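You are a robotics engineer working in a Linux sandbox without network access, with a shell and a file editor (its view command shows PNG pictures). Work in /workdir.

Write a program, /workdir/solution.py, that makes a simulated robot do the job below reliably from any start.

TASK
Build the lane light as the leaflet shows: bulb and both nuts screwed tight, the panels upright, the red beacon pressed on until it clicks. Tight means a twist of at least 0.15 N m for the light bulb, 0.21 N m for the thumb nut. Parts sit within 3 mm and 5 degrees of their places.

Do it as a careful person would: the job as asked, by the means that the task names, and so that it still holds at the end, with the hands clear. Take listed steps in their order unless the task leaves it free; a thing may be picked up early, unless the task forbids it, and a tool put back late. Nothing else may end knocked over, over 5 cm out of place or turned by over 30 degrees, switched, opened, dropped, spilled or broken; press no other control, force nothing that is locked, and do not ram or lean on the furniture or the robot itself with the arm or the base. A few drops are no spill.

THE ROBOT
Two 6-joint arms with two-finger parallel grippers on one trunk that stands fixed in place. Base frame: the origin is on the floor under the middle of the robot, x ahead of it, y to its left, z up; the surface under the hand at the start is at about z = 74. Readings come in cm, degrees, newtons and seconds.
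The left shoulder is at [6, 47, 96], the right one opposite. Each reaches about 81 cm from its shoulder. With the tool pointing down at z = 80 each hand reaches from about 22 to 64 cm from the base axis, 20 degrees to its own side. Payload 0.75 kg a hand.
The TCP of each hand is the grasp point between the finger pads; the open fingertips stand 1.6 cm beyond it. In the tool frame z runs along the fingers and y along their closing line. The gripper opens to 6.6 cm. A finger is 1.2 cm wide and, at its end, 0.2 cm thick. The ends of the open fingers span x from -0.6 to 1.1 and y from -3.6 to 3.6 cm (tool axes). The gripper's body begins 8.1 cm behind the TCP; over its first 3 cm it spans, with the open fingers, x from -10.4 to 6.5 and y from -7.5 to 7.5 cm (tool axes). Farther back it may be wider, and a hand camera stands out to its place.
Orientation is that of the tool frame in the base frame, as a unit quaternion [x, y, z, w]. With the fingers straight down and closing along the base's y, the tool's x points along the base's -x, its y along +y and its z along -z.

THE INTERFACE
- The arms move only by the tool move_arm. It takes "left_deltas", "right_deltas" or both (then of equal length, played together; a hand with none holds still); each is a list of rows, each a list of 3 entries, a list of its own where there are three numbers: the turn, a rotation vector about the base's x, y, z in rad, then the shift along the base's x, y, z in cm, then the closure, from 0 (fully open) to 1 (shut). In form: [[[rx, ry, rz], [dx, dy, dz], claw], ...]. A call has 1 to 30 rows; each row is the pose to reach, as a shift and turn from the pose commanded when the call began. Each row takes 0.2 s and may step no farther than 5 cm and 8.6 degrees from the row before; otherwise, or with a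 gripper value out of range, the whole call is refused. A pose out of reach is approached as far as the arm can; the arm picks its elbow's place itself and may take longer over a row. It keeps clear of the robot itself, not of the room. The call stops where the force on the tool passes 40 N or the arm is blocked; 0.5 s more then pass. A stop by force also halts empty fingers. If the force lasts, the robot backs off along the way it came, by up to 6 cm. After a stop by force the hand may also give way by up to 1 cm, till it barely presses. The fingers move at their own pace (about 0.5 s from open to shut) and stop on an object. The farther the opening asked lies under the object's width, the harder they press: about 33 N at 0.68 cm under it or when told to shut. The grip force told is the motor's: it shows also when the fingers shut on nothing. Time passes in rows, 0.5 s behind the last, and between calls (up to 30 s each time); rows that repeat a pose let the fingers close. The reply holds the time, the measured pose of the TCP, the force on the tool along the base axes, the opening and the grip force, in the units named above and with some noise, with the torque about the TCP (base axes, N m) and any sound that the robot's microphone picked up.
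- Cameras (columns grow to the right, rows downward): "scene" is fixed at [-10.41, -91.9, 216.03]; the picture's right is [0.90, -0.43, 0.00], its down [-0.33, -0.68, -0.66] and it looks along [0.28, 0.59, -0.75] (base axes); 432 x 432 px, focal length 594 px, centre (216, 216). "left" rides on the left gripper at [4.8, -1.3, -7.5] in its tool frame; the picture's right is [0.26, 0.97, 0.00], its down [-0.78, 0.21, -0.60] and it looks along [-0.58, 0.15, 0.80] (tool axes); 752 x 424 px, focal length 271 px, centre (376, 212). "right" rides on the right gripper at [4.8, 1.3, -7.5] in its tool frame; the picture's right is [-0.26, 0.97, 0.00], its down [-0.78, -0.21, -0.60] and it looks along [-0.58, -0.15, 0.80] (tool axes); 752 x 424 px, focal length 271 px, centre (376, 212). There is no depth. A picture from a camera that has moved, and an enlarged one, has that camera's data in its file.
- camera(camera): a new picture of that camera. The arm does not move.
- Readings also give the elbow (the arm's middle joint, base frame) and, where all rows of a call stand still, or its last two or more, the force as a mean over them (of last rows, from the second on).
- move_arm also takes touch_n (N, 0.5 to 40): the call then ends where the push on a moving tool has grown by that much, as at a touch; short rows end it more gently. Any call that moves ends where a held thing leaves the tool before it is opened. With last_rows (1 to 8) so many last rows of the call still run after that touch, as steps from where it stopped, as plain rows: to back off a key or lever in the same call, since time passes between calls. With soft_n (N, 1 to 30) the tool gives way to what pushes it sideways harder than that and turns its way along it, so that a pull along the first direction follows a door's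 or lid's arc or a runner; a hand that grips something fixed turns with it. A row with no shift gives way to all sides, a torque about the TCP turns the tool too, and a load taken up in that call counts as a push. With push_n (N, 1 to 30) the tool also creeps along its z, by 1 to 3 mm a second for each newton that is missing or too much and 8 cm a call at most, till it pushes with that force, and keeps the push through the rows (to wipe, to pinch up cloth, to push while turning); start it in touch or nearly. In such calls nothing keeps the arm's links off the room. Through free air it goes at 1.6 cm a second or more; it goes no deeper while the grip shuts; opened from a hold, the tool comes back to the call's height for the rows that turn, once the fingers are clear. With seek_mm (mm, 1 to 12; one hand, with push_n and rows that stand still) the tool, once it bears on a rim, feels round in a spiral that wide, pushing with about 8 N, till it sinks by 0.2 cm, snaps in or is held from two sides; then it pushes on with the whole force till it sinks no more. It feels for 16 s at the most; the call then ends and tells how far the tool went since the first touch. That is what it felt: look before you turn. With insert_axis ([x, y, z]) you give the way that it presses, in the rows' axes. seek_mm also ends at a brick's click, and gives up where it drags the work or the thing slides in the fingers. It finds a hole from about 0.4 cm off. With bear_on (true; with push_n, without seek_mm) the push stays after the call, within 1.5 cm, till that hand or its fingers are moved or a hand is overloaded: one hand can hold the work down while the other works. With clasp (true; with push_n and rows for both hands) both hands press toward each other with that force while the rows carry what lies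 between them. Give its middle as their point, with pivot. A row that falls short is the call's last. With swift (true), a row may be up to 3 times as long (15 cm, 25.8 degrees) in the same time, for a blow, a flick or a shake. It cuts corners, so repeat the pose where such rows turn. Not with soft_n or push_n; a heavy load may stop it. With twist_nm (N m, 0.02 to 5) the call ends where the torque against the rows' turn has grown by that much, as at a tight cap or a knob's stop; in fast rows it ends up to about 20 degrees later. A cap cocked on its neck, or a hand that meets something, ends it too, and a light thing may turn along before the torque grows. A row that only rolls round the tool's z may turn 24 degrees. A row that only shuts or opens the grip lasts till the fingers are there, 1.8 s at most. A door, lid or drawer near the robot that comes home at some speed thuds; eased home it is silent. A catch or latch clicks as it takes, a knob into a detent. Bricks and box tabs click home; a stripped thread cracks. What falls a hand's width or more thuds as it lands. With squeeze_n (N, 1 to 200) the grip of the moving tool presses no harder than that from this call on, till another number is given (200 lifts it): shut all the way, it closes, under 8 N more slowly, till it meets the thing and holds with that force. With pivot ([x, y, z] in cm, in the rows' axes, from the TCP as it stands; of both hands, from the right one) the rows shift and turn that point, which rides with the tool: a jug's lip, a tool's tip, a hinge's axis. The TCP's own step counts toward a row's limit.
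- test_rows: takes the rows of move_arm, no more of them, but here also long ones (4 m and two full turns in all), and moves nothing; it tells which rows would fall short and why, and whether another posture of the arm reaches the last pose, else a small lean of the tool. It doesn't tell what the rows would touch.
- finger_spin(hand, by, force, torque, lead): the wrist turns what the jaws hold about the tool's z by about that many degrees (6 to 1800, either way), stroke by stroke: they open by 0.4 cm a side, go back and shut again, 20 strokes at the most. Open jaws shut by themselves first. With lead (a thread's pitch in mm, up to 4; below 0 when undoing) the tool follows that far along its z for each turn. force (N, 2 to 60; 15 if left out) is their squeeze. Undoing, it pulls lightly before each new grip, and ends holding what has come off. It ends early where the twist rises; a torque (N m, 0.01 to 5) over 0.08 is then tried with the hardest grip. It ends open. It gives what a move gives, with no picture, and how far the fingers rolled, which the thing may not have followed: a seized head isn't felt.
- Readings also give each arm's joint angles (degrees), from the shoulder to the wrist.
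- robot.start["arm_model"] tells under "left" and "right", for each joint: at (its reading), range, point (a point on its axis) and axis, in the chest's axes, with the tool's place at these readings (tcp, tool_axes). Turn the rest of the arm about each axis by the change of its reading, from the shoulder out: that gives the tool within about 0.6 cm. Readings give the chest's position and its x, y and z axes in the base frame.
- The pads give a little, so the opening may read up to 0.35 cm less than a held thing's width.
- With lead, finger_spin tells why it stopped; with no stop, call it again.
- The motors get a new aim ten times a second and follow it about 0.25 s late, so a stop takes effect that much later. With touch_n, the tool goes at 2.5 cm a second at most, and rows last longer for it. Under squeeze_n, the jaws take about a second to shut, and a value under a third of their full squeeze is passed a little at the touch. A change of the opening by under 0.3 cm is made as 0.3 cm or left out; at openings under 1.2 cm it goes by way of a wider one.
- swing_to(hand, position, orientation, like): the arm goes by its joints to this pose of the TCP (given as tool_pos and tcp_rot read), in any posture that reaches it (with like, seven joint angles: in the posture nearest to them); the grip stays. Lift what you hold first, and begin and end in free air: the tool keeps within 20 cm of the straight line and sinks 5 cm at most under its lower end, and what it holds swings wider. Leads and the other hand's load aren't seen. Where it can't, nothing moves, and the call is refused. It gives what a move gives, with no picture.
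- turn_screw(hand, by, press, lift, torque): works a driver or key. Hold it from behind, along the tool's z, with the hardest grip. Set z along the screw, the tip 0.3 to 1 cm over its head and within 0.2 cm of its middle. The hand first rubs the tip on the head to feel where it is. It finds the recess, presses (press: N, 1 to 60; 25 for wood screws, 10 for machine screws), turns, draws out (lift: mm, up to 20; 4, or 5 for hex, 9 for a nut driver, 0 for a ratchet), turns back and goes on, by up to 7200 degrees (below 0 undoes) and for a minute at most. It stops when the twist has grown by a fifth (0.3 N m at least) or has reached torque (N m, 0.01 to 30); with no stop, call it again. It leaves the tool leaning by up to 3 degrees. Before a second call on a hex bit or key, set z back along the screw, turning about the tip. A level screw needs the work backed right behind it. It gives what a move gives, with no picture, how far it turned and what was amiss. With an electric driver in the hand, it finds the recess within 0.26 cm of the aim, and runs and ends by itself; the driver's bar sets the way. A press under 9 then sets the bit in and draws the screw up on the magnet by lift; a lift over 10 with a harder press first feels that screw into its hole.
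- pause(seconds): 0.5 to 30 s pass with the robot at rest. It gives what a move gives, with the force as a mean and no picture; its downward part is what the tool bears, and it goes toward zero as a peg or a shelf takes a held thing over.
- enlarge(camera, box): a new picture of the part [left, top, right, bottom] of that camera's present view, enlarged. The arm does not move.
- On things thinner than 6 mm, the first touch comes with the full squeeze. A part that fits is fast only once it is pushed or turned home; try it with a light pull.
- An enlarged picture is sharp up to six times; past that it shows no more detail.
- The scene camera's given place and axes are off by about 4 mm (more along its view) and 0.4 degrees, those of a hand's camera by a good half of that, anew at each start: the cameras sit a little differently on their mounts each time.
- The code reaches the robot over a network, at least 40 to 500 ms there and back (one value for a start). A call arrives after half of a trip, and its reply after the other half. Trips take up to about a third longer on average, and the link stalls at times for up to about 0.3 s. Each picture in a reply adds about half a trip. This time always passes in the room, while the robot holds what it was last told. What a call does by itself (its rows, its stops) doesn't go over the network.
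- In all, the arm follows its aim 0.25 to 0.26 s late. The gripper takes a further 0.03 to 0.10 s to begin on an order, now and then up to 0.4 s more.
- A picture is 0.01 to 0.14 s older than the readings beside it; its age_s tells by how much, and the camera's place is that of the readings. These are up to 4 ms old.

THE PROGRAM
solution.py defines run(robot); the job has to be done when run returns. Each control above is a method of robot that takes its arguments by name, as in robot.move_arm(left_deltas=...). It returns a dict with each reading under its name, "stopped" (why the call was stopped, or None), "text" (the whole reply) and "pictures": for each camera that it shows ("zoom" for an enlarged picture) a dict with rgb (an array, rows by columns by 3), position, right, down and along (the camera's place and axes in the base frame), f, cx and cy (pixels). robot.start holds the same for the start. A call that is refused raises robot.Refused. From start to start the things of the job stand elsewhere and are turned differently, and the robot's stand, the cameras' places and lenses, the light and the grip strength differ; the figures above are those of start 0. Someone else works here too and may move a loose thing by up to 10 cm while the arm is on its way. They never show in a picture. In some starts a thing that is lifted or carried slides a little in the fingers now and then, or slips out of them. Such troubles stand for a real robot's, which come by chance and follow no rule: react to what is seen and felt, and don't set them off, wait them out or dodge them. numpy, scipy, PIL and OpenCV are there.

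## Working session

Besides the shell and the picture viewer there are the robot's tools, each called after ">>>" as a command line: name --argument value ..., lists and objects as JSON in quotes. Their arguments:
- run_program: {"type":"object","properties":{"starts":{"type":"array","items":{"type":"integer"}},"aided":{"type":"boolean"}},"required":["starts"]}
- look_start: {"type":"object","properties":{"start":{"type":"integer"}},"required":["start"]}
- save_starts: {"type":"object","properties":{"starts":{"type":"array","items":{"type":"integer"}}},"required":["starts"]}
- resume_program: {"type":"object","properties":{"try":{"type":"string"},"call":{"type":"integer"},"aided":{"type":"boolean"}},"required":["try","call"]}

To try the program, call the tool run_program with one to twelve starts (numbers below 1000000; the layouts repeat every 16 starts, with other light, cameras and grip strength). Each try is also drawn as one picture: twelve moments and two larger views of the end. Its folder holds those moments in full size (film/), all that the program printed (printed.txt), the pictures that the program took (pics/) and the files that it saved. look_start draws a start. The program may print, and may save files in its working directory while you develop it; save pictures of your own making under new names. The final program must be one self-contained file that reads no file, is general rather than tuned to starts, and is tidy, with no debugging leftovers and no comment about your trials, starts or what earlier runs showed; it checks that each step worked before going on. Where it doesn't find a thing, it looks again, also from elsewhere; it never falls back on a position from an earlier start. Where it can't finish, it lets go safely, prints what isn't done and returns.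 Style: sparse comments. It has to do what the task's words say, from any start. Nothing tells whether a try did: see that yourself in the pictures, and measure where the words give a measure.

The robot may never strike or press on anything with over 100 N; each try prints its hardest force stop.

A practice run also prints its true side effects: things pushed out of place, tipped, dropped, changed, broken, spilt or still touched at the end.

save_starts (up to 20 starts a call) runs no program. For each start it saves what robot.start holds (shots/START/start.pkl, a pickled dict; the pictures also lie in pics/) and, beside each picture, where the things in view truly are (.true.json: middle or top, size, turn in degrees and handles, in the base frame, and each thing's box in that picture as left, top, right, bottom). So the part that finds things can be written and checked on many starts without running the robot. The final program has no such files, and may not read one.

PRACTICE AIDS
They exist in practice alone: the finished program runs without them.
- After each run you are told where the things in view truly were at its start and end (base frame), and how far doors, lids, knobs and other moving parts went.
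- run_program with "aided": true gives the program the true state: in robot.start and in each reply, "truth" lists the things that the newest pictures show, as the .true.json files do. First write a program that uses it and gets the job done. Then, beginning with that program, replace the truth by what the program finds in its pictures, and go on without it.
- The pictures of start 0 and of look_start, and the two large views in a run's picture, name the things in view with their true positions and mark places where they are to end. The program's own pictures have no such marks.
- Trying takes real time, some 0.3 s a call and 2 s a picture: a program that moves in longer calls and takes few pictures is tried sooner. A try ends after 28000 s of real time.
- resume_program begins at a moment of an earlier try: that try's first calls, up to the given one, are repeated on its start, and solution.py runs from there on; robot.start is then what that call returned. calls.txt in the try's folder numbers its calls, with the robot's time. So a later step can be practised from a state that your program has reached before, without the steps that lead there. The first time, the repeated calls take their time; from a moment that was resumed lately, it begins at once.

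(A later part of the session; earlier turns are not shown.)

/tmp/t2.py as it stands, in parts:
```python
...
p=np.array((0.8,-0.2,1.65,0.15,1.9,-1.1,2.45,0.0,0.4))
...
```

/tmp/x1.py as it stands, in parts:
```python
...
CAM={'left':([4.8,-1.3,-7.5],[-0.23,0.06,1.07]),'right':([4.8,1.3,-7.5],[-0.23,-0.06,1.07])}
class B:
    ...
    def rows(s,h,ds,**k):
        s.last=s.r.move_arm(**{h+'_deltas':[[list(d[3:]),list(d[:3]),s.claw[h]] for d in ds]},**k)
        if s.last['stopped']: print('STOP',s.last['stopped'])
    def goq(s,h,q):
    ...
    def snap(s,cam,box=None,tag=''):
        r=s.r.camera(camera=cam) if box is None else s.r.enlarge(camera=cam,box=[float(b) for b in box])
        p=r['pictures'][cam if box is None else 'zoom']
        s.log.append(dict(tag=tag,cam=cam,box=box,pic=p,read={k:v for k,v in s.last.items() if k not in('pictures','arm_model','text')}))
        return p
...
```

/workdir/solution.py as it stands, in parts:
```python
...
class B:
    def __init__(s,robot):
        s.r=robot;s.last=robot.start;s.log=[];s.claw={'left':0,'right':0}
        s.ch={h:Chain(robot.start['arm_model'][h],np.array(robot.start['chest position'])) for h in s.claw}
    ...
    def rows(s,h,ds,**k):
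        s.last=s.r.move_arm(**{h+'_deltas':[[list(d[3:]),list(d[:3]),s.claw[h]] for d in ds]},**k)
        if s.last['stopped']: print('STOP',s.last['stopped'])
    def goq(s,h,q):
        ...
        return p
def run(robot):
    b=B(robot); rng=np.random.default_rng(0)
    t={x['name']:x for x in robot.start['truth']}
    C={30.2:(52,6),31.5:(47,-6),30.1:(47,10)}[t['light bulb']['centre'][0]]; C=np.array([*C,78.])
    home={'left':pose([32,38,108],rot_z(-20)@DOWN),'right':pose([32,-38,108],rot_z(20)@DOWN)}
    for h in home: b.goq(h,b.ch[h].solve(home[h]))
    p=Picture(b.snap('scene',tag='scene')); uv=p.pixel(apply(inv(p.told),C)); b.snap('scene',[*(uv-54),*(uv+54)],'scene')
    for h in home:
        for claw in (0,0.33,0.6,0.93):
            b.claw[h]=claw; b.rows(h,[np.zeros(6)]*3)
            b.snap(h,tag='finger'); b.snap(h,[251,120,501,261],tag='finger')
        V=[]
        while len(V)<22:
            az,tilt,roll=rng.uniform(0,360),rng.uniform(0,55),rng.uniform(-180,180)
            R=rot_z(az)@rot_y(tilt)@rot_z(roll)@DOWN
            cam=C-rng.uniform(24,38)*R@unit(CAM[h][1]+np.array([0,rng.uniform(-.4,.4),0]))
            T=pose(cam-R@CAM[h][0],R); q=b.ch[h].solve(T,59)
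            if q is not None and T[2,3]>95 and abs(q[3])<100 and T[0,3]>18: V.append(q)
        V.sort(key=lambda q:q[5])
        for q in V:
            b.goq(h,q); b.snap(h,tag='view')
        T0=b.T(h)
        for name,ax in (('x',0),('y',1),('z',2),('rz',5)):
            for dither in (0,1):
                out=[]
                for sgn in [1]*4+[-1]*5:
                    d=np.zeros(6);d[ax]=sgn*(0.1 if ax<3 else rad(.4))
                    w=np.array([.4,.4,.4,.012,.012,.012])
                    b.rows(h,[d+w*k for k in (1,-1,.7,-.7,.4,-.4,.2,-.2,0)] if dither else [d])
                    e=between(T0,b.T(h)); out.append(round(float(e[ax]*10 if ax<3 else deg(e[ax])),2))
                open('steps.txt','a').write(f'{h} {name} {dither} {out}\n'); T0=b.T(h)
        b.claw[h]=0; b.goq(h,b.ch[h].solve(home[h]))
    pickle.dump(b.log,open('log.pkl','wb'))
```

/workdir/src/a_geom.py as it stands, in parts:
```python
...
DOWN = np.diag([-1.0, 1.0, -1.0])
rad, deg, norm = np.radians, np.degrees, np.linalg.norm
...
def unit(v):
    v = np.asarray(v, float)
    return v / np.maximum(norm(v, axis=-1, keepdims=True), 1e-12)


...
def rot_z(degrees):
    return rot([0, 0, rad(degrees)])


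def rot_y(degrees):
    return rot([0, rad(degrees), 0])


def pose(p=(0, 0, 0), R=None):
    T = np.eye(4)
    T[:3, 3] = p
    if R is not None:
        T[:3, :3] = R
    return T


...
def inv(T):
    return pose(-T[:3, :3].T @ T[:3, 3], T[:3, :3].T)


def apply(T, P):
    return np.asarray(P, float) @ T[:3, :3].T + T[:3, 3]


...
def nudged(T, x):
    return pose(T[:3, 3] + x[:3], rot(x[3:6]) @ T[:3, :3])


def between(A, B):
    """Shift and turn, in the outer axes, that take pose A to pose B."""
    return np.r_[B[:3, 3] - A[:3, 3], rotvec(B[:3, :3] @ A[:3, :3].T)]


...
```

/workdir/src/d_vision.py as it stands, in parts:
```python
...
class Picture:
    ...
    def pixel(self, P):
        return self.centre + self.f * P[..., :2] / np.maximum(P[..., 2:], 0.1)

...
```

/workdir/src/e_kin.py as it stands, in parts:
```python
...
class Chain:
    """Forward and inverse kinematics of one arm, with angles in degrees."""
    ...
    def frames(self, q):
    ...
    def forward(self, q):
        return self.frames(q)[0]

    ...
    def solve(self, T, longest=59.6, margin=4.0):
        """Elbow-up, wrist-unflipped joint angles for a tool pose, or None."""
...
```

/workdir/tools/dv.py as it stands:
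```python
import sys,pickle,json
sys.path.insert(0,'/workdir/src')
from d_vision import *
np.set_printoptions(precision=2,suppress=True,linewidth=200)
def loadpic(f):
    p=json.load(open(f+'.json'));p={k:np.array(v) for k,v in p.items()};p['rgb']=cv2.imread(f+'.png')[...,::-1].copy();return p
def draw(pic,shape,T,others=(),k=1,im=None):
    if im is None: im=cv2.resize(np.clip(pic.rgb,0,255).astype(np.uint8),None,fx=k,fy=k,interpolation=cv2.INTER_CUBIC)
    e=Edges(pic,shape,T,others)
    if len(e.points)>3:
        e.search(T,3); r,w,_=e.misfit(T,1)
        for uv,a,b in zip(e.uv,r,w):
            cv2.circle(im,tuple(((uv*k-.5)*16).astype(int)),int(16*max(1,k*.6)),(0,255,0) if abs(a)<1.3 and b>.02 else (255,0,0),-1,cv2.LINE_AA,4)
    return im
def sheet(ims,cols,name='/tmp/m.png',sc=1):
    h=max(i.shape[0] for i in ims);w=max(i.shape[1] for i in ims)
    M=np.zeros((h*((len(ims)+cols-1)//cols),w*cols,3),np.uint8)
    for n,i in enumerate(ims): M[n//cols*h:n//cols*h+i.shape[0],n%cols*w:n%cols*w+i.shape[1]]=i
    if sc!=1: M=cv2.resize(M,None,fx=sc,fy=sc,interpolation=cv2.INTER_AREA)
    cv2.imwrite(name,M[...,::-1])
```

```bash
cd /workdir
python3 - <<'E'
s=open('/tmp/x1.py').read()
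s=s[:s.index('def run')]
s=s.replace("s.log=[];","s.log=[];s.mv=[];").replace("        if s.last['stopped']","        s.mv.append((h,ds,{k:v for k,v in s.last.items() if k.startswith(h) or k in('time','stopped')}))\n        if s.last['stopped']")
open('/tmp/xb.py','w').write(s)
open('/tmp/x2.py','w').write('''
def run(robot):
    b=B(robot); rng=np.random.default_rng(0)
    t=robot.start['truth']
    home={'left':pose([32,38,108],rot_z(-20)@DOWN),'right':pose([32,-38,108],rot_z(20)@DOWN)}
    for h in home: b.goq(h,b.ch[h].solve(home[h]))
    for h,sg in (('left',1),('right',-1)):
        c=b.ch[h]
        for T in (home[h],pose([46,sg*12,98],rot_z(-30*sg)@DOWN),pose([52,0,98],rot_z(-45*sg)@rot_y(-35)@DOWN)):
            q0=c.solve(T); b.goq(h,q0); q=q0
            for i in range(14):
                q1=q0+rng.uniform(-1,1,6)*[1,1.5,2,2,2,2]
                b.rows(h,[between(c.forward(q),c.forward(q+(q1-q)*k)) for k in ((.5,1) if i%2 else (.25,.5,.75,1))]); q=q1
                if i%4==0: b.rows(h,[np.zeros(6)])
        b.goq(h,c.solve(home[h]))
        b.claw[h]=0.93
        for name in (['light bulb','panel rack','side panel'] if h=='left' else ['lamp roof','red beacon','bulb holder','thumb nut']):
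            C=np.array(min((x for x in t if x['name']==name),key=lambda x:x['centre'][0])['centre'])
            V=[]
            for _ in range(4000):
                az,tilt,roll=rng.uniform(0,360),rng.uniform(0,55),rng.uniform(-180,180)
                R=rot_z(az)@rot_y(tilt)@rot_z(roll)@DOWN
                cam=C-rng.uniform(22,32)*R@unit(CAM[h][1])
                T=pose(cam-R@CAM[h][0],R); q=b.ch[h].solve(T,59)
                if q is not None and T[2,3]>92 and abs(q[3])<100 and T[0,3]>18 and abs(T[1,3])<45 and all(unit(cam-C)@u<.85 for _,u in V): V.append((q,unit(cam-C)))
            for q,u in V[:3]:
                b.goq(h,q); p=Picture(b.snap(h,tag=name)); uv=p.pixel(apply(inv(p.told),C))
                if name in('light bulb','red beacon','bulb holder','thumb nut'):
                    uv[1]=max(uv[1],70); b.snap(h,[uv[0]-124,uv[1]-70,uv[0]+124,uv[1]+70],name)
        b.goq(h,c.solve(home[h]))
    pickle.dump((b.log,b.mv,robot.start),open('log.pkl','wb'))
''')
E
python3 tools/build.py src/a_geom.py src/b_shape.py src/c_parts.py src/d_vision.py src/e_kin.py /tmp/xb.py /tmp/x2.py; cp /tmp/xb.py /tmp/t3.py /tmp/t4.py /tmp/t2.py /tmp/mounts.pkl tools/
```

```text
(no output)
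```

>>> run_program --starts '[4,13]' --aided true

```text
start 4: the program ran to its end; ended at 302 s after 187 calls; force stops 0; side effects: none; picture: runs/007_start4/film.png
truly, at the start (base frame, cm): side panel middle [37.2, 34.1, 79.9], turned -90.0 degrees; number panel middle [46.2, 34.1, 79.9], turned -90.0 degrees; side panel middle [41.7, 34.1, 79.9], turned -90.0 degrees; number panel middle [50.7, 34.0, 79.9], turned -90.0 degrees; lamp roof middle [51.6, -18.8, 75.2], turned -130.0 degrees; light bulb middle [30.1, 8.1, 75.9], turned -173.0 degrees; thumb nut middle [28.6, -2.0, 74.7], turned -127.0 degrees; thumb nut middle [42.8, -38.4, 74.7], turned -152.0 degrees; red beacon middle [30.6, -25.4, 76.4], turned -10.0 degrees; bulb holder middle [33.0, -10.0, 75.0], turned -90.0 degrees; panel rack middle [44.2, 34.1, 75.0], turned -90.0 degrees
truly, at the end (base frame, cm): side panel middle [37.2, 34.1, 79.9], turned -90.0 degrees; number panel middle [46.2, 34.1, 79.9], turned -90.0 degrees; side panel middle [41.7, 34.1, 79.9], turned -90.0 degrees; number panel middle [50.7, 34.0, 79.9], turned -90.0 degrees; lamp roof middle [51.6, -18.8, 75.2], turned -130.0 degrees; light bulb middle [30.1, 8.1, 75.9], turned -173.0 degrees; thumb nut middle [28.6, -2.0, 74.7], turned -127.0 degrees; thumb nut middle [42.8, -38.4, 74.7], turned -152.0 degrees; red beacon middle [30.6, -25.4, 76.4], turned -10.0 degrees; panel rack middle [44.2, 34.1, 75.0], turned -90.0 degrees; bulb holder middle [33.0, -10.0, 75.0], turned -90.0 degrees

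start 13: the program ran to its end; ended at 279 s after 186 calls; force stops 0; side effects: none; picture: runs/007_start13/film.png
truly, at the start (base frame, cm): side panel middle [40.8, 25.1, 79.9], turned -73.0 degrees; number panel middle [49.4, 27.7, 79.9], turned -73.0 degrees; side panel middle [45.1, 26.4, 79.9], turned -73.0 degrees; number panel middle [53.7, 29.0, 79.9], turned -73.0 degrees; lamp roof middle [48.9, -20.3, 75.2], turned -78.0 degrees; light bulb middle [30.5, 9.1, 75.9], turned 146.0 degrees; thumb nut middle [23.9, -26.0, 74.7], turned 112.0 degrees; thumb nut middle [25.0, -33.3, 74.7], turned 106.0 degrees; red beacon middle [33.8, -30.7, 76.4], turned -69.0 degrees; bulb holder middle [28.0, -15.0, 75.0], turned -90.0 degrees; panel rack middle [47.5, 27.1, 75.0], turned -73.0 degrees
truly, at the end (base frame, cm): side panel middle [40.8, 25.1, 79.9], turned -73.0 degrees; number panel middle [49.4, 27.7, 79.9], turned -73.0 degrees; side panel middle [45.1, 26.4, 79.9], turned -73.0 degrees; number panel middle [53.7, 29.0, 79.9], turned -73.0 degrees; lamp roof middle [48.9, -20.3, 75.2], turned -78.0 degrees; light bulb middle [30.5, 9.1, 75.9], turned 146.0 degrees; thumb nut middle [23.9, -26.0, 74.7], turned 112.0 degrees; thumb nut middle [25.0, -33.3, 74.7], turned 106.0 degrees; red beacon middle [33.8, -30.7, 76.4], turned -69.0 degrees; panel rack middle [47.5, 27.1, 75.0], turned -73.0 degrees; bulb holder middle [28.0, -15.0, 75.0], turned -90.0 degrees
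```

```bash
cd /workdir; cat > /tmp/t5.py <<'E'
import sys;sys.path.insert(0,'/workdir/tools')
from dv import *
from e_kin import *
def TT(r,h): return pose(r[h+'_tool_pos'],Rotation.from_quat(r[h+'_tcp_rot']).as_matrix())
def grav(c,q):
    T,ax,pt=c.frames(q)
    coms=[((pt[1]+pt[2])/2,0.8,2),((pt[2]+pt[4])/2,0.75,4),(pt[4]+0.45*(T[:3,3]-pt[4])-0.8*T[:3,0],0.85,6)]
    return np.array([sum(ax[j]@np.cross(p-pt[j],[0,0,-9.81*m])/100 for p,m,n in coms if j<n) for j in range(6)])
for s in (4,13):
    L,MV,st=pickle.load(open(f'runs/007_start{s}/log.pkl','rb'))
    for h in ('left','right'):
        c=Chain(st['arm_model'][h],np.array(st['chest position']))
        M=[m for m in MV if m[0]==h][:60]
        Q=np.array([c.solve(TT(m[2],h),61,0) for m in M]);G=np.array([grav(c,q) for q in Q])
        dQ=np.diff(Q,axis=0,prepend=Q[:1])
        still=np.array([len(m[1])==1 and not np.any(m[1][0]) for m in M])
        def lag(x):
            C=nudged(TT(st,h),x*[1,1,1,rad(1),rad(1),rad(1)]);o=[]
            for m in M: C=nudged(C,m[1][-1]);o.append(c.solve(C,61,-5))
            return np.array(o)-Q
        mv=(np.abs(dQ)>0.25)&~still[:,None]
        def res(x): return (lag(x[:6])-x[6:12]*G-np.sign(dQ)*(x[12:18]+x[18:24]*np.abs(G)))
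        r=least_squares(lambda x:np.r_[(res(x)*mv).ravel()/.1,x[18:24]/np.array([.01,.1,.1,.1,.1,.01]),x[6:12]/2],np.zeros(24),loss='soft_l1');x=r.x
        print(s,h,'cmd0',x[:6],'sag',x[6:12],'\n   b',x[12:18],'b/tau',x[18:24],'rms',np.sqrt((res(x)**2*mv).sum(0)/mv.sum(0)),'creep',np.abs(dQ[still]).max(0))
print(G[[5,25,45]])
E
python3 /tmp/t5.py
```

```text
4 left cmd0 [-0.08  0.12  0.52 -0.74 -0.54  0.03] sag [ 0.   -0.16 -0.08 -0.91 -0.36 -0.14] 
   b [0.07 0.48 0.78 0.13 0.18 0.19] b/tau [-0.    0.03 -0.13  0.   -0.05  0.  ] rms [0.11 0.17 0.33 0.17 0.23 0.19] creep [0.07 0.08 0.15 0.16 0.18 0.28]
4 right cmd0 [-0.06 -0.07  0.74  0.96 -0.47 -0.04] sag [ 0.   -0.17 -0.08  0.01 -0.37 -0.4 ] 
   b [0.12 0.19 0.44 0.18 0.22 0.09] b/tau [-0.    0.08 -0.04  0.   -0.31 -0.  ] rms [0.13 0.29 0.32 0.13 0.3  0.16] creep [0.07 0.1  0.16 0.37 0.31 0.06]
13 left cmd0 [-0.04  0.1   0.94 -1.   -0.75  0.02] sag [-0.   -0.17 -0.09 -1.49 -0.57  0.33] 
   b [0.06 0.55 0.82 0.12 0.03 0.12] b/tau [-0.    0.02 -0.13 -0.   -0.04 -0.  ] rms [0.11 0.29 0.4  0.15 0.28 0.22] creep [0.11 0.15 0.33 0.17 0.29 0.21]
13 right cmd0 [ 0.06 -0.03  0.68  0.81 -0.58  0.02] sag [ 0.   -0.17 -0.17  1.8   0.34 -0.6 ] 
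   b [0.11 0.28 1.18 0.16 0.22 0.12] b/tau [ 0.    0.05 -0.22 -0.01 -0.27 -0.  ] rms [0.16 0.24 0.38 0.14 0.26 0.22] creep [0.08 0.19 0.32 0.2  0.32 0.23]
[[ 0.    3.17  3.68 -0.02  0.08  0.  ]
 [ 0.    8.25  3.63  0.01  0.03 -0.  ]
 [ 0.    8.85  4.09 -0.01  0.49  0.  ]]
```

```bash
cd /workdir; cat >> /tmp/t5.py <<'E'
lg=lag(x[:6]);print()
for i in range(22,42): print(len(M[i][1]),'dq',dQ[i],'lag',lg[i],'F',M[i][2]['right_ft_force'],round(M[i][2]['time']-M[i-1][2]['time'],1))
E
python3 /tmp/t5.py | tail -20
```

```text
1 dq [ 0.05 -0.12  0.22 -0.05 -0.2  -0.09] lag [ 0.24 -0.57 -0.49 -0.26 -0.21 -0.03] F [-3.6, -2.2, -1.0] 0.8
2 dq [-0.47  0.03  0.01  2.01  0.65 -1.05] lag [-0.09 -2.08  0.33  0.28 -0.27 -0.2 ] F [3.3, 2.3, -0.8] 1.0
4 dq [-0.17 -0.06  1.81  0.35  1.63  0.29] lag [-0.23 -1.45 -0.19  0.19  0.44  0.22] F [3.9, 3.3, 0.8] 1.4
2 dq [ 0.03 -0.02 -0.3  -1.63  0.35  0.55] lag [ 0.16 -1.34 -1.11 -0.34  0.06  0.19] F [-0.8, -1.7, -2.0] 1.0
4 dq [-0.6  -0.67  0.32 -0.36  0.13  0.46] lag [-0.23 -2.27  0.03  0.02  0.04  0.09] F [6.4, 5.6, 0.5] 1.3
1 dq [ 0.   -0.19  0.24  0.   -0.05  0.  ] lag [-0.23 -2.08 -0.21  0.02  0.09  0.09] F [6.9, 6.4, 0.8] 0.8
2 dq [ 0.58 -0.09  0.04 -0.95 -3.17  1.49] lag [ 0.16 -0.64 -1.55 -0.28  0.38  0.06] F [-2.8, -2.6, -0.7] 1.0
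4 dq [-0.09 -0.05  0.36  2.26  2.39 -0.81] lag [-0.15 -2.01 -0.67  0.25  0.72 -0.01] F [4.6, 4.1, 0.1] 1.4
2 dq [ 0.29  1.09  0.2   0.26 -1.29 -0.33] lag [ 0.19 -0.71 -0.51 -0.13 -0.33 -0.09] F [-5.2, -4.2, -0.3] 1.0
4 dq [ 0.29 -0.14  0.45 -1.23  0.04 -0.09] lag [ 0.08 -1.78 -0.62 -0.09  0.39 -0.6 ] F [6.7, 5.5, 0.9] 1.4
1 dq [ 0.01 -0.02  0.02  0.    0.    0.01] lag [ 0.07 -1.76 -0.64 -0.09  0.39 -0.61] F [5.4, 5.5, 0.2] 0.8
2 dq [-0.94  0.11 -0.9  -0.1   1.46 -0.98] lag [-0.02 -2.05 -0.86 -0.3   0.18  0.16] F [0.7, -0.4, -2.7] 1.0
4 dq [ 0.21  0.   -0.71 -0.05 -2.32  0.72] lag [ 0.14 -1.69 -1.    0.03 -0.18  0.24] F [-0.3, -0.4, -1.6] 1.4
2 dq [ 0.07 -0.51  0.02  1.52  2.55  0.02] lag [ 0.13 -2.04 -0.83  0.09  0.37 -0.27] F [3.0, 1.8, -1.7] 1.0
4 dq [ 0.03  0.92 -0.06 -2.08  0.65 -0.33] lag [-0.15 -0.92  0.61 -0.16 -0.18  0.1 ] F [-1.3, -1.2, -0.3] 1.3
1 dq [ 0.   -0.    0.04  0.   -0.04  0.  ] lag [-0.15 -0.92  0.57 -0.16 -0.14  0.1 ] F [-2.2, -0.3, 1.0] 0.8
2 dq [-0.93 -0.98  0.41 -0.23 -0.19  1.53] lag [ 0.02 -2.24 -0.08 -0.12 -0.13  0.26] F [2.4, 1.9, -0.5] 1.0
7 dq [  5.5    0.83   1.76   0.64 -41.96 -10.86] lag [-0.11  0.03 -1.12  0.33  0.23 -0.49] F [2.1, 0.4, 1.7] 2.2
4 dq [-0.72  1.24 -1.52  0.19  0.56  0.94] lag [-0.08 -0.32 -1.3  -0.19  0.26  0.48] F [-6.2, -4.9, -1.9] 1.4
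1 dq [ 0.03  0.15 -0.32 -0.09  0.32  0.06] lag [-0.11 -0.46 -0.99 -0.1  -0.05  0.42] F [-6.4, -6.0, -1.7] 0.8
```

```bash
cd /workdir
python3 - <<'E'
import sys;sys.path.insert(0,'/workdir/tools')
from dv import *
L=pickle.load(open('runs/007_start4/log.pkl','rb'))[0]
print([(i,l['tag'][:6],l['box'] is not None) for i,l in enumerate(L)])
Z=[l['pic']['rgb'][:,160:590] for l in L if l['box'] is not None]
sheet([Z[i] for i in (0,2,3,5,6,8,9,11)],4,sc=.9)
a=cv2.imread('/tmp/m.png')
sheet([L[i]['pic']['rgb'][:300] for i in (6,8,10,12)],2)
b=cv2.imread('/tmp/m.png');b=cv2.resize(b,(a.shape[1],b.shape[0]*a.shape[1]//b.shape[1]));cv2.imwrite('/tmp/m.png',np.vstack([a,b]))
E
```

```text
[(0, 'light ', False), (1, 'light ', True), (2, 'light ', False), (3, 'light ', True), (4, 'light ', False), (5, 'light ', True), (6, 'panel ', False), (7, 'panel ', False), (8, 'panel ', False), (9, 'side p', False), (10, 'side p', False), (11, 'side p', False), (12, 'lamp r', False), (13, 'lamp r', False), (14, 'lamp r', False), (15, 'red be', False), (16, 'red be', True), (17, 'red be', False), (18, 'red be', True), (19, 'red be', False), (20, 'red be', True), (21, 'bulb h', False), (22, 'bulb h', True), (23, 'bulb h', False), (24, 'bulb h', True), (25, 'bulb h', False), (26, 'bulb h', True), (27, 'thumb ', False), (28, 'thumb ', True), (29, 'thumb ', False), (30, 'thumb ', True), (31, 'thumb ', False), (32, 'thumb ', True)]
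```

View /tmp/m.png

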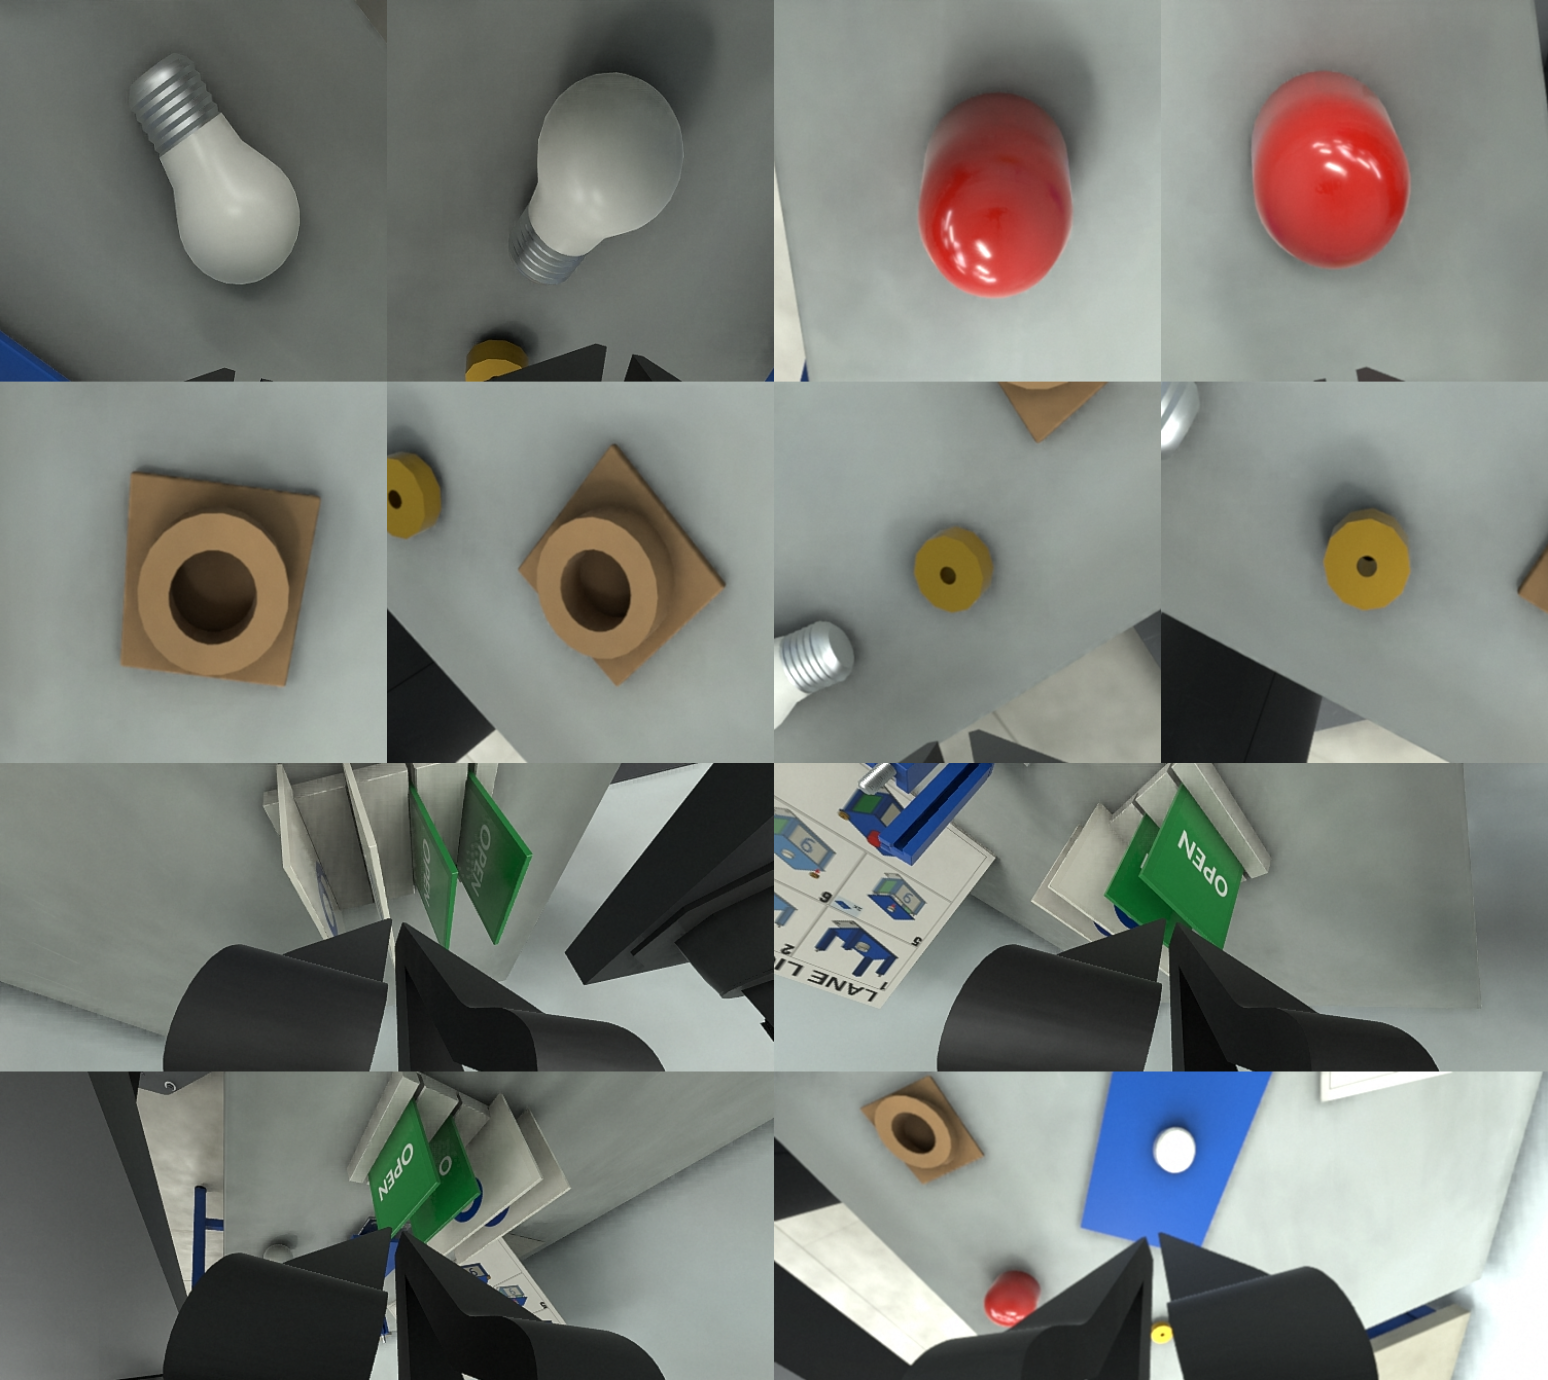

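```bash
cd /workdir && ls -la . src tools && wc -l src/* tools/*.py
```

```text
.:
total 60
drwxr-xr-x  8 agent agent  4096 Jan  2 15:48 .
drwxr-xr-x 22 root  root   4096 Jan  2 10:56 ..
drwxr-xr-x  2 agent agent  4096 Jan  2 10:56 pics
drwxr-xr-x 22 agent agent  4096 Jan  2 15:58 runs
drwxr-xr-x 18 agent agent  4096 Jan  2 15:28 shots
-rw-r--r--  1 agent agent 23510 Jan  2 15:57 solution.py
drwxr-xr-x  2 agent agent  4096 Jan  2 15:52 src
drwxr-xr-x  3 agent agent  4096 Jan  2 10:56 start0
drwxr-xr-x  2 agent agent  4096 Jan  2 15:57 tools

src:
total 40
drwxr-xr-x 2 agent agent 4096 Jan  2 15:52 .
drwxr-xr-x 8 agent agent 4096 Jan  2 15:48 ..
-rw-r--r-- 1 agent agent 1876 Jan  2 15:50 a_geom.py
-rw-r--r-- 1 agent agent 5832 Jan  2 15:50 b_shape.py
-rw-r--r-- 1 agent agent 1228 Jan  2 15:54 c_parts.py
-rw-r--r-- 1 agent agent 8582 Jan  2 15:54 d_vision.py
-rw-r--r-- 1 agent agent 2651 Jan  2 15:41 e_kin.py

tools:
total 48
drwxr-xr-x 2 agent agent 4096 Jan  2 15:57 .
drwxr-xr-x 8 agent agent 4096 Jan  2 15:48 ..
-rw-r--r-- 1 agent agent 1752 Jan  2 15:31 base0.py
-rw-r--r-- 1 agent agent  224 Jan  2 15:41 build.py
-rw-r--r-- 1 agent agent 1126 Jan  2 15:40 dv.py
-rw-r--r-- 1 agent agent  563 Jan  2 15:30 mont.py
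-rw-r--r-- 1 agent agent 1129 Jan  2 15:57 mounts.pkl
-rw-r--r-- 1 agent agent 1097 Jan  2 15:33 ortho.py
-rw-r--r-- 1 agent agent 2896 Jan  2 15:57 t2.py
-rw-r--r-- 1 agent agent 3046 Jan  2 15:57 t3.py
-rw-r--r-- 1 agent agent 2206 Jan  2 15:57 t4.py
-rw-r--r-- 1 agent agent 1534 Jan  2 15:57 xb.py
   93 src/a_geom.py
  108 src/b_shape.py
   22 src/c_parts.py
  166 src/d_vision.py
   57 src/e_kin.py
   36 tools/base0.py
    7 tools/build.py
   20 tools/dv.py
   13 tools/mont.py
   22 tools/ortho.py
   53 tools/t2.py
   49 tools/t3.py
   32 tools/t4.py
   26 tools/xb.py
  704 total
```

```bash
cd /workdir && cat src/a_geom.py src/b_shape.py src/c_parts.py
```

```text
import itertools

import cv2
import numpy as np
from scipy.optimize import least_squares
from scipy.spatial import ConvexHull
from scipy.spatial.transform import Rotation

TABLE = 74.0
UP = np.array([0.0, 0.0, 1.0])
DOWN = np.diag([-1.0, 1.0, -1.0])
rad, deg, norm = np.radians, np.degrees, np.linalg.norm


# ---------------------------------------------------------------- geometry

def unit(v):
    v = np.asarray(v, float)
    return v / np.maximum(norm(v, axis=-1, keepdims=True), 1e-12)


def rot(v):
    return cv2.Rodrigues(np.asarray(v, float).reshape(3))[0]


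def rotvec(R):
    return Rotation.from_matrix(R).as_rotvec()


def rot_z(degrees):
    return rot([0, 0, rad(degrees)])


def rot_y(degrees):
    return rot([0, rad(degrees), 0])


def pose(p=(0, 0, 0), R=None):
    T = np.eye(4)
    T[:3, 3] = p
    if R is not None:
        T[:3, :3] = R
    return T


def flat(x, y, yaw=0.0, z=TABLE):
    return pose((x, y, z), rot_z(yaw))


def inv(T):
    return pose(-T[:3, :3].T @ T[:3, 3], T[:3, :3].T)


def apply(T, P):
    return np.asarray(P, float) @ T[:3, :3].T + T[:3, 3]


def shifted(T, d):
    return pose(T[:3, 3] + d, T[:3, :3])


def raised(T, h):
    return shifted(T, UP * h)


def turned(T, v, about):
    R = rot(v)
    return pose(about + R @ (T[:3, 3] - about), R @ T[:3, :3])


def nudged(T, x):
    return pose(T[:3, 3] + x[:3], rot(x[3:6]) @ T[:3, :3])


def between(A, B):
    """Shift and turn, in the outer axes, that take pose A to pose B."""
    return np.r_[B[:3, 3] - A[:3, 3], rotvec(B[:3, :3] @ A[:3, :3].T)]


def yaw_of(T):
    return deg(np.arctan2(T[1, 0] - T[0, 1], T[0, 0] + T[1, 1]))


def lean_of(T):
    return deg(np.arccos(np.clip(T[2, 2], -1, 1)))


def wrap(a, period=360.0):
    return (a + period / 2) % period - period / 2


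def skew(v):
    return np.array([[0, -v[2], v[1]], [v[2], 0, -v[0]], [-v[1], v[0], 0]])
from a_geom import *


# ---------------------------------------------------------------- shapes

NOTHING, BLUE, GREEN, RED, BRASS, WOOD, WHITE, METAL, DARK, FINGER = range(10)


class Shape:
    """A part made of boxes, turned profiles, balls and convex hulls, in its own frame."""

    def __init__(self, boxes=(), turned=(), balls=(), hulls=(), vague=None):
        self.lo = np.array([b[0] for b in boxes], float).reshape(-1, 3)
        self.hi = np.array([b[1] for b in boxes], float).reshape(-1, 3)
        self.box_paint = np.array([b[2] for b in boxes], int)
        self.bands = np.array([(*xy, *a[:2], *b[:2], b[2]) for xy, profile in turned
                               for a, b in zip(profile, profile[1:])], float).reshape(-1, 7)
        self.balls = balls
        self.hulls = [(ConvexHull(corners), paint) for corners, paint in hulls]
        self.vague = vague

    def cast(self, eye, rays):
        """Distance to, and paint of, the first surface that each ray meets."""
        depths, paints = [np.full((len(rays), 1), 1e4)], [[NOTHING]]
        rays = np.where(np.abs(rays) < 1e-9, 1e-9, rays)
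        if len(self.lo):
            a, b = (self.lo - eye) / rays[:, None], (self.hi - eye) / rays[:, None]
            near, far = np.minimum(a, b).max(2), np.maximum(a, b).min(2)
            depths.append(np.where((near < far) & (near > 0), near, np.inf))
            paints.append(self.box_paint)
        if len(self.bands):
            x, y, r0, z0, r1, z1, paint = self.bands.T
            ex, ey, (dx, dy, dz) = eye[0] - x, eye[1] - y, rays.T[:, :, None]
            level = np.abs(z1 - z0) < 1e-6
            t = (z0 - eye[2]) / dz
            ring = (np.hypot(ex + t * dx, ey + t * dy) - r0) / np.where(level, r1 - r0, 1)
            best = np.where(level & (ring >= 0) & (ring <= 1) & (t > 0), t, np.inf)
            height = np.where(level, 1, z1 - z0)
            slope = (r1 - r0) / height
            r_eye = r0 + slope * (eye[2] - z0)
            a = dx * dx + dy * dy - (slope * dz) ** 2 + 1e-12
            b = ex * dx + ey * dy - r_eye * slope * dz
            disc = b * b - a * (ex * ex + ey * ey - r_eye ** 2)
            for sign in (-1, 1):
                t = (-b + sign * np.sqrt(np.maximum(disc, 0))) / a
                part = (eye[2] + t * dz - z0) / height
                best = np.where(~level & (disc > 0) & (part >= 0) & (part <= 1) & (t > 0) & (t < best), t, best)
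            depths.append(best)
            paints.append(paint)
        for centre, radius, paint in self.balls:
            b = rays @ (np.array(centre) - eye)
            disc = b * b - norm(np.array(centre) - eye) ** 2 + radius ** 2
            depths.append(np.where((disc > 0) & (b > 0), b - np.sqrt(np.abs(disc)), np.inf)[:, None])
            paints.append([paint])
        for hull, paint in self.hulls:
            rate = rays @ hull.equations[:, :3].T + 1e-12
            t = -(hull.equations @ np.r_[eye, 1]) / rate
            near, far = np.where(rate < 0, t, -np.inf).max(1), np.where(rate > 0, t, np.inf).min(1)
            depths.append(np.where((near < far) & (near > 0), near, np.inf)[:, None])
            paints.append([paint])
        depths = np.hstack(depths)
        return depths.min(1), np.concatenate(paints).astype(int)[depths.argmin(1)]

    def outline(self, eye, step):
        """Points and tangents of all edges and contours, `step` radians apart as seen from eye."""
        points, tangents = [], []

        def line(a, b):
            n = int(np.clip(norm(unit(a - eye) - unit(b - eye)) / step, 2, 90))
            points.append(a + np.outer((np.arange(n) + 0.5) / n, b - a))
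            tangents.append(np.tile(unit(b - a), (n, 1)))

        def circle(centre, radius, e1, e2):
            n = int(np.clip(6.3 * radius / norm(centre - eye) / step, 14, 120))
            angle = (np.arange(n)[:, None] + 0.3) * 2 * np.pi / n
            points.append(centre + radius * (np.cos(angle) * e1 + np.sin(angle) * e2))
            tangents.append(np.cos(angle) * e2 - np.sin(angle) * e1)

        for ends in zip(self.lo, self.hi):
            for axis, i, j in itertools.product(range(3), (0, 1), (0, 1)):
                a = ends[0].copy()
                a[axis - 1], a[axis - 2] = ends[i][axis - 1], ends[j][axis - 2]
                b = a.copy()
                b[axis] = ends[1][axis]
                line(a, b)
        for hull, _ in self.hulls:
            facing = hull.equations @ np.r_[eye, 1] > 0
            for face, corner in zip(*np.nonzero(facing[:, None] & ~facing[hull.neighbors])):
                line(*hull.points[np.delete(hull.simplices[face], corner)])
        rims = {(x, y, r, z) for x, y, r0, z0, r1, z1, _ in self.bands for r, z in ((r0, z0), (r1, z1)) if r > 0}
        for x, y, r, z in sorted(rims):
            circle(np.array([x, y, z]), r, *np.eye(3)[:2])
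        for x, y, r0, z0, r1, z1, _ in self.bands:
            if abs(z1 - z0) > 0.25:
                r_eye = r0 + (r1 - r0) * (eye[2] - z0) / (z1 - z0)
                off = np.hypot(eye[0] - x, eye[1] - y)
                for side in (-1, 1) if abs(r_eye) < off else ():
                    angle = np.arctan2(eye[1] - y, eye[0] - x) + side * np.arccos(r_eye / off)
                    c, s = np.cos(angle), np.sin(angle)
                    line(np.array([x + r0 * c, y + r0 * s, z0]), np.array([x + r1 * c, y + r1 * s, z1]))
        for centre, radius, _ in self.balls:
            sight = np.array(centre) - eye
            k = radius ** 2 / (sight @ sight)
            e1 = unit(np.cross(sight, [0.31, 0.57, 0.76]))
            circle(centre - k * sight, radius * np.sqrt(1 - k), e1, np.cross(unit(sight), e1))
        points, tangents = np.vstack(points), np.vstack(tangents)
        keep = ~self.vague(points) if self.vague else slice(None)
        return points[keep], tangents[keep]
from b_shape import *

def make_lamp(X=6.28,Y=9.3,W=2.04,H=11.74,F=0.6,RO=1.98,RI=1.355,SH=3.09,SX=5.52,SY=8.55,ST=13.1,SR=0.275):
    posts=[]
    for sx in (-1,1):
        for sy in (-1,1):
            c=np.array([sx*(X-W/2),sy*(Y-W/2)])
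            posts.append(((*(c-W/2),F),(*(c+W/2),H),BLUE))
    def vague(P):
        ax,ay=np.abs(P[:,0]),np.abs(P[:,1])
        return (P[:,2]>H-0.3)&(P[:,2]<H+0.01)&(ax<X-0.3)&(ay<Y-0.3)|(P[:,2]<0.05)
    return Shape([((-X,-Y,0),(X,Y,F),BLUE)]+posts,
        [((0,0),[(RO,F),(RO,SH,WHITE),(RI,SH,WHITE),(RI,1,DARK),(0,1,DARK)])]+
        [((s*SX,-s*SY),[(SR,H),(SR,ST,METAL),(0,ST,METAL)]) for s in (-1,1)],vague=vague)
LAMP=make_lamp()

def make_fingers(gap, paint=FINGER, grow=0.0, p=(0.87,-0.13,1.63,0.16,1.91,-2.05,2.56,0.0,0.53)):
    xa,xb,zt,th,xf,xk,w,y0,wb=p
    g=grow
    tip=[(x,y,zt+g) for x in (xa+g,xb-g) for y in (y0-g/2,th+g)]+[(xf+g,wb-g/2,-3.7),(xf+g,w+g,-3.7),(xk-g,wb-g/2,-3.7),(xk-g,w+g,-3.7)]
    knuckle=[(x+g*np.sign(x),y,z) for x,z in ((1.85,-3.6),(2.5,-4.8),(2.8,-5.4),(2.4,-8),(-2.2,-8),(-1.6,-3.6)) for y in (wb-g/2,w+g)]
    return Shape(hulls=[((np.array(c)+[0,gap/2,0])*[1,s,1],paint) for c in (tip,knuckle) for s in (-1,1)],vague=lambda P:P[:,2]<-2.2)
```

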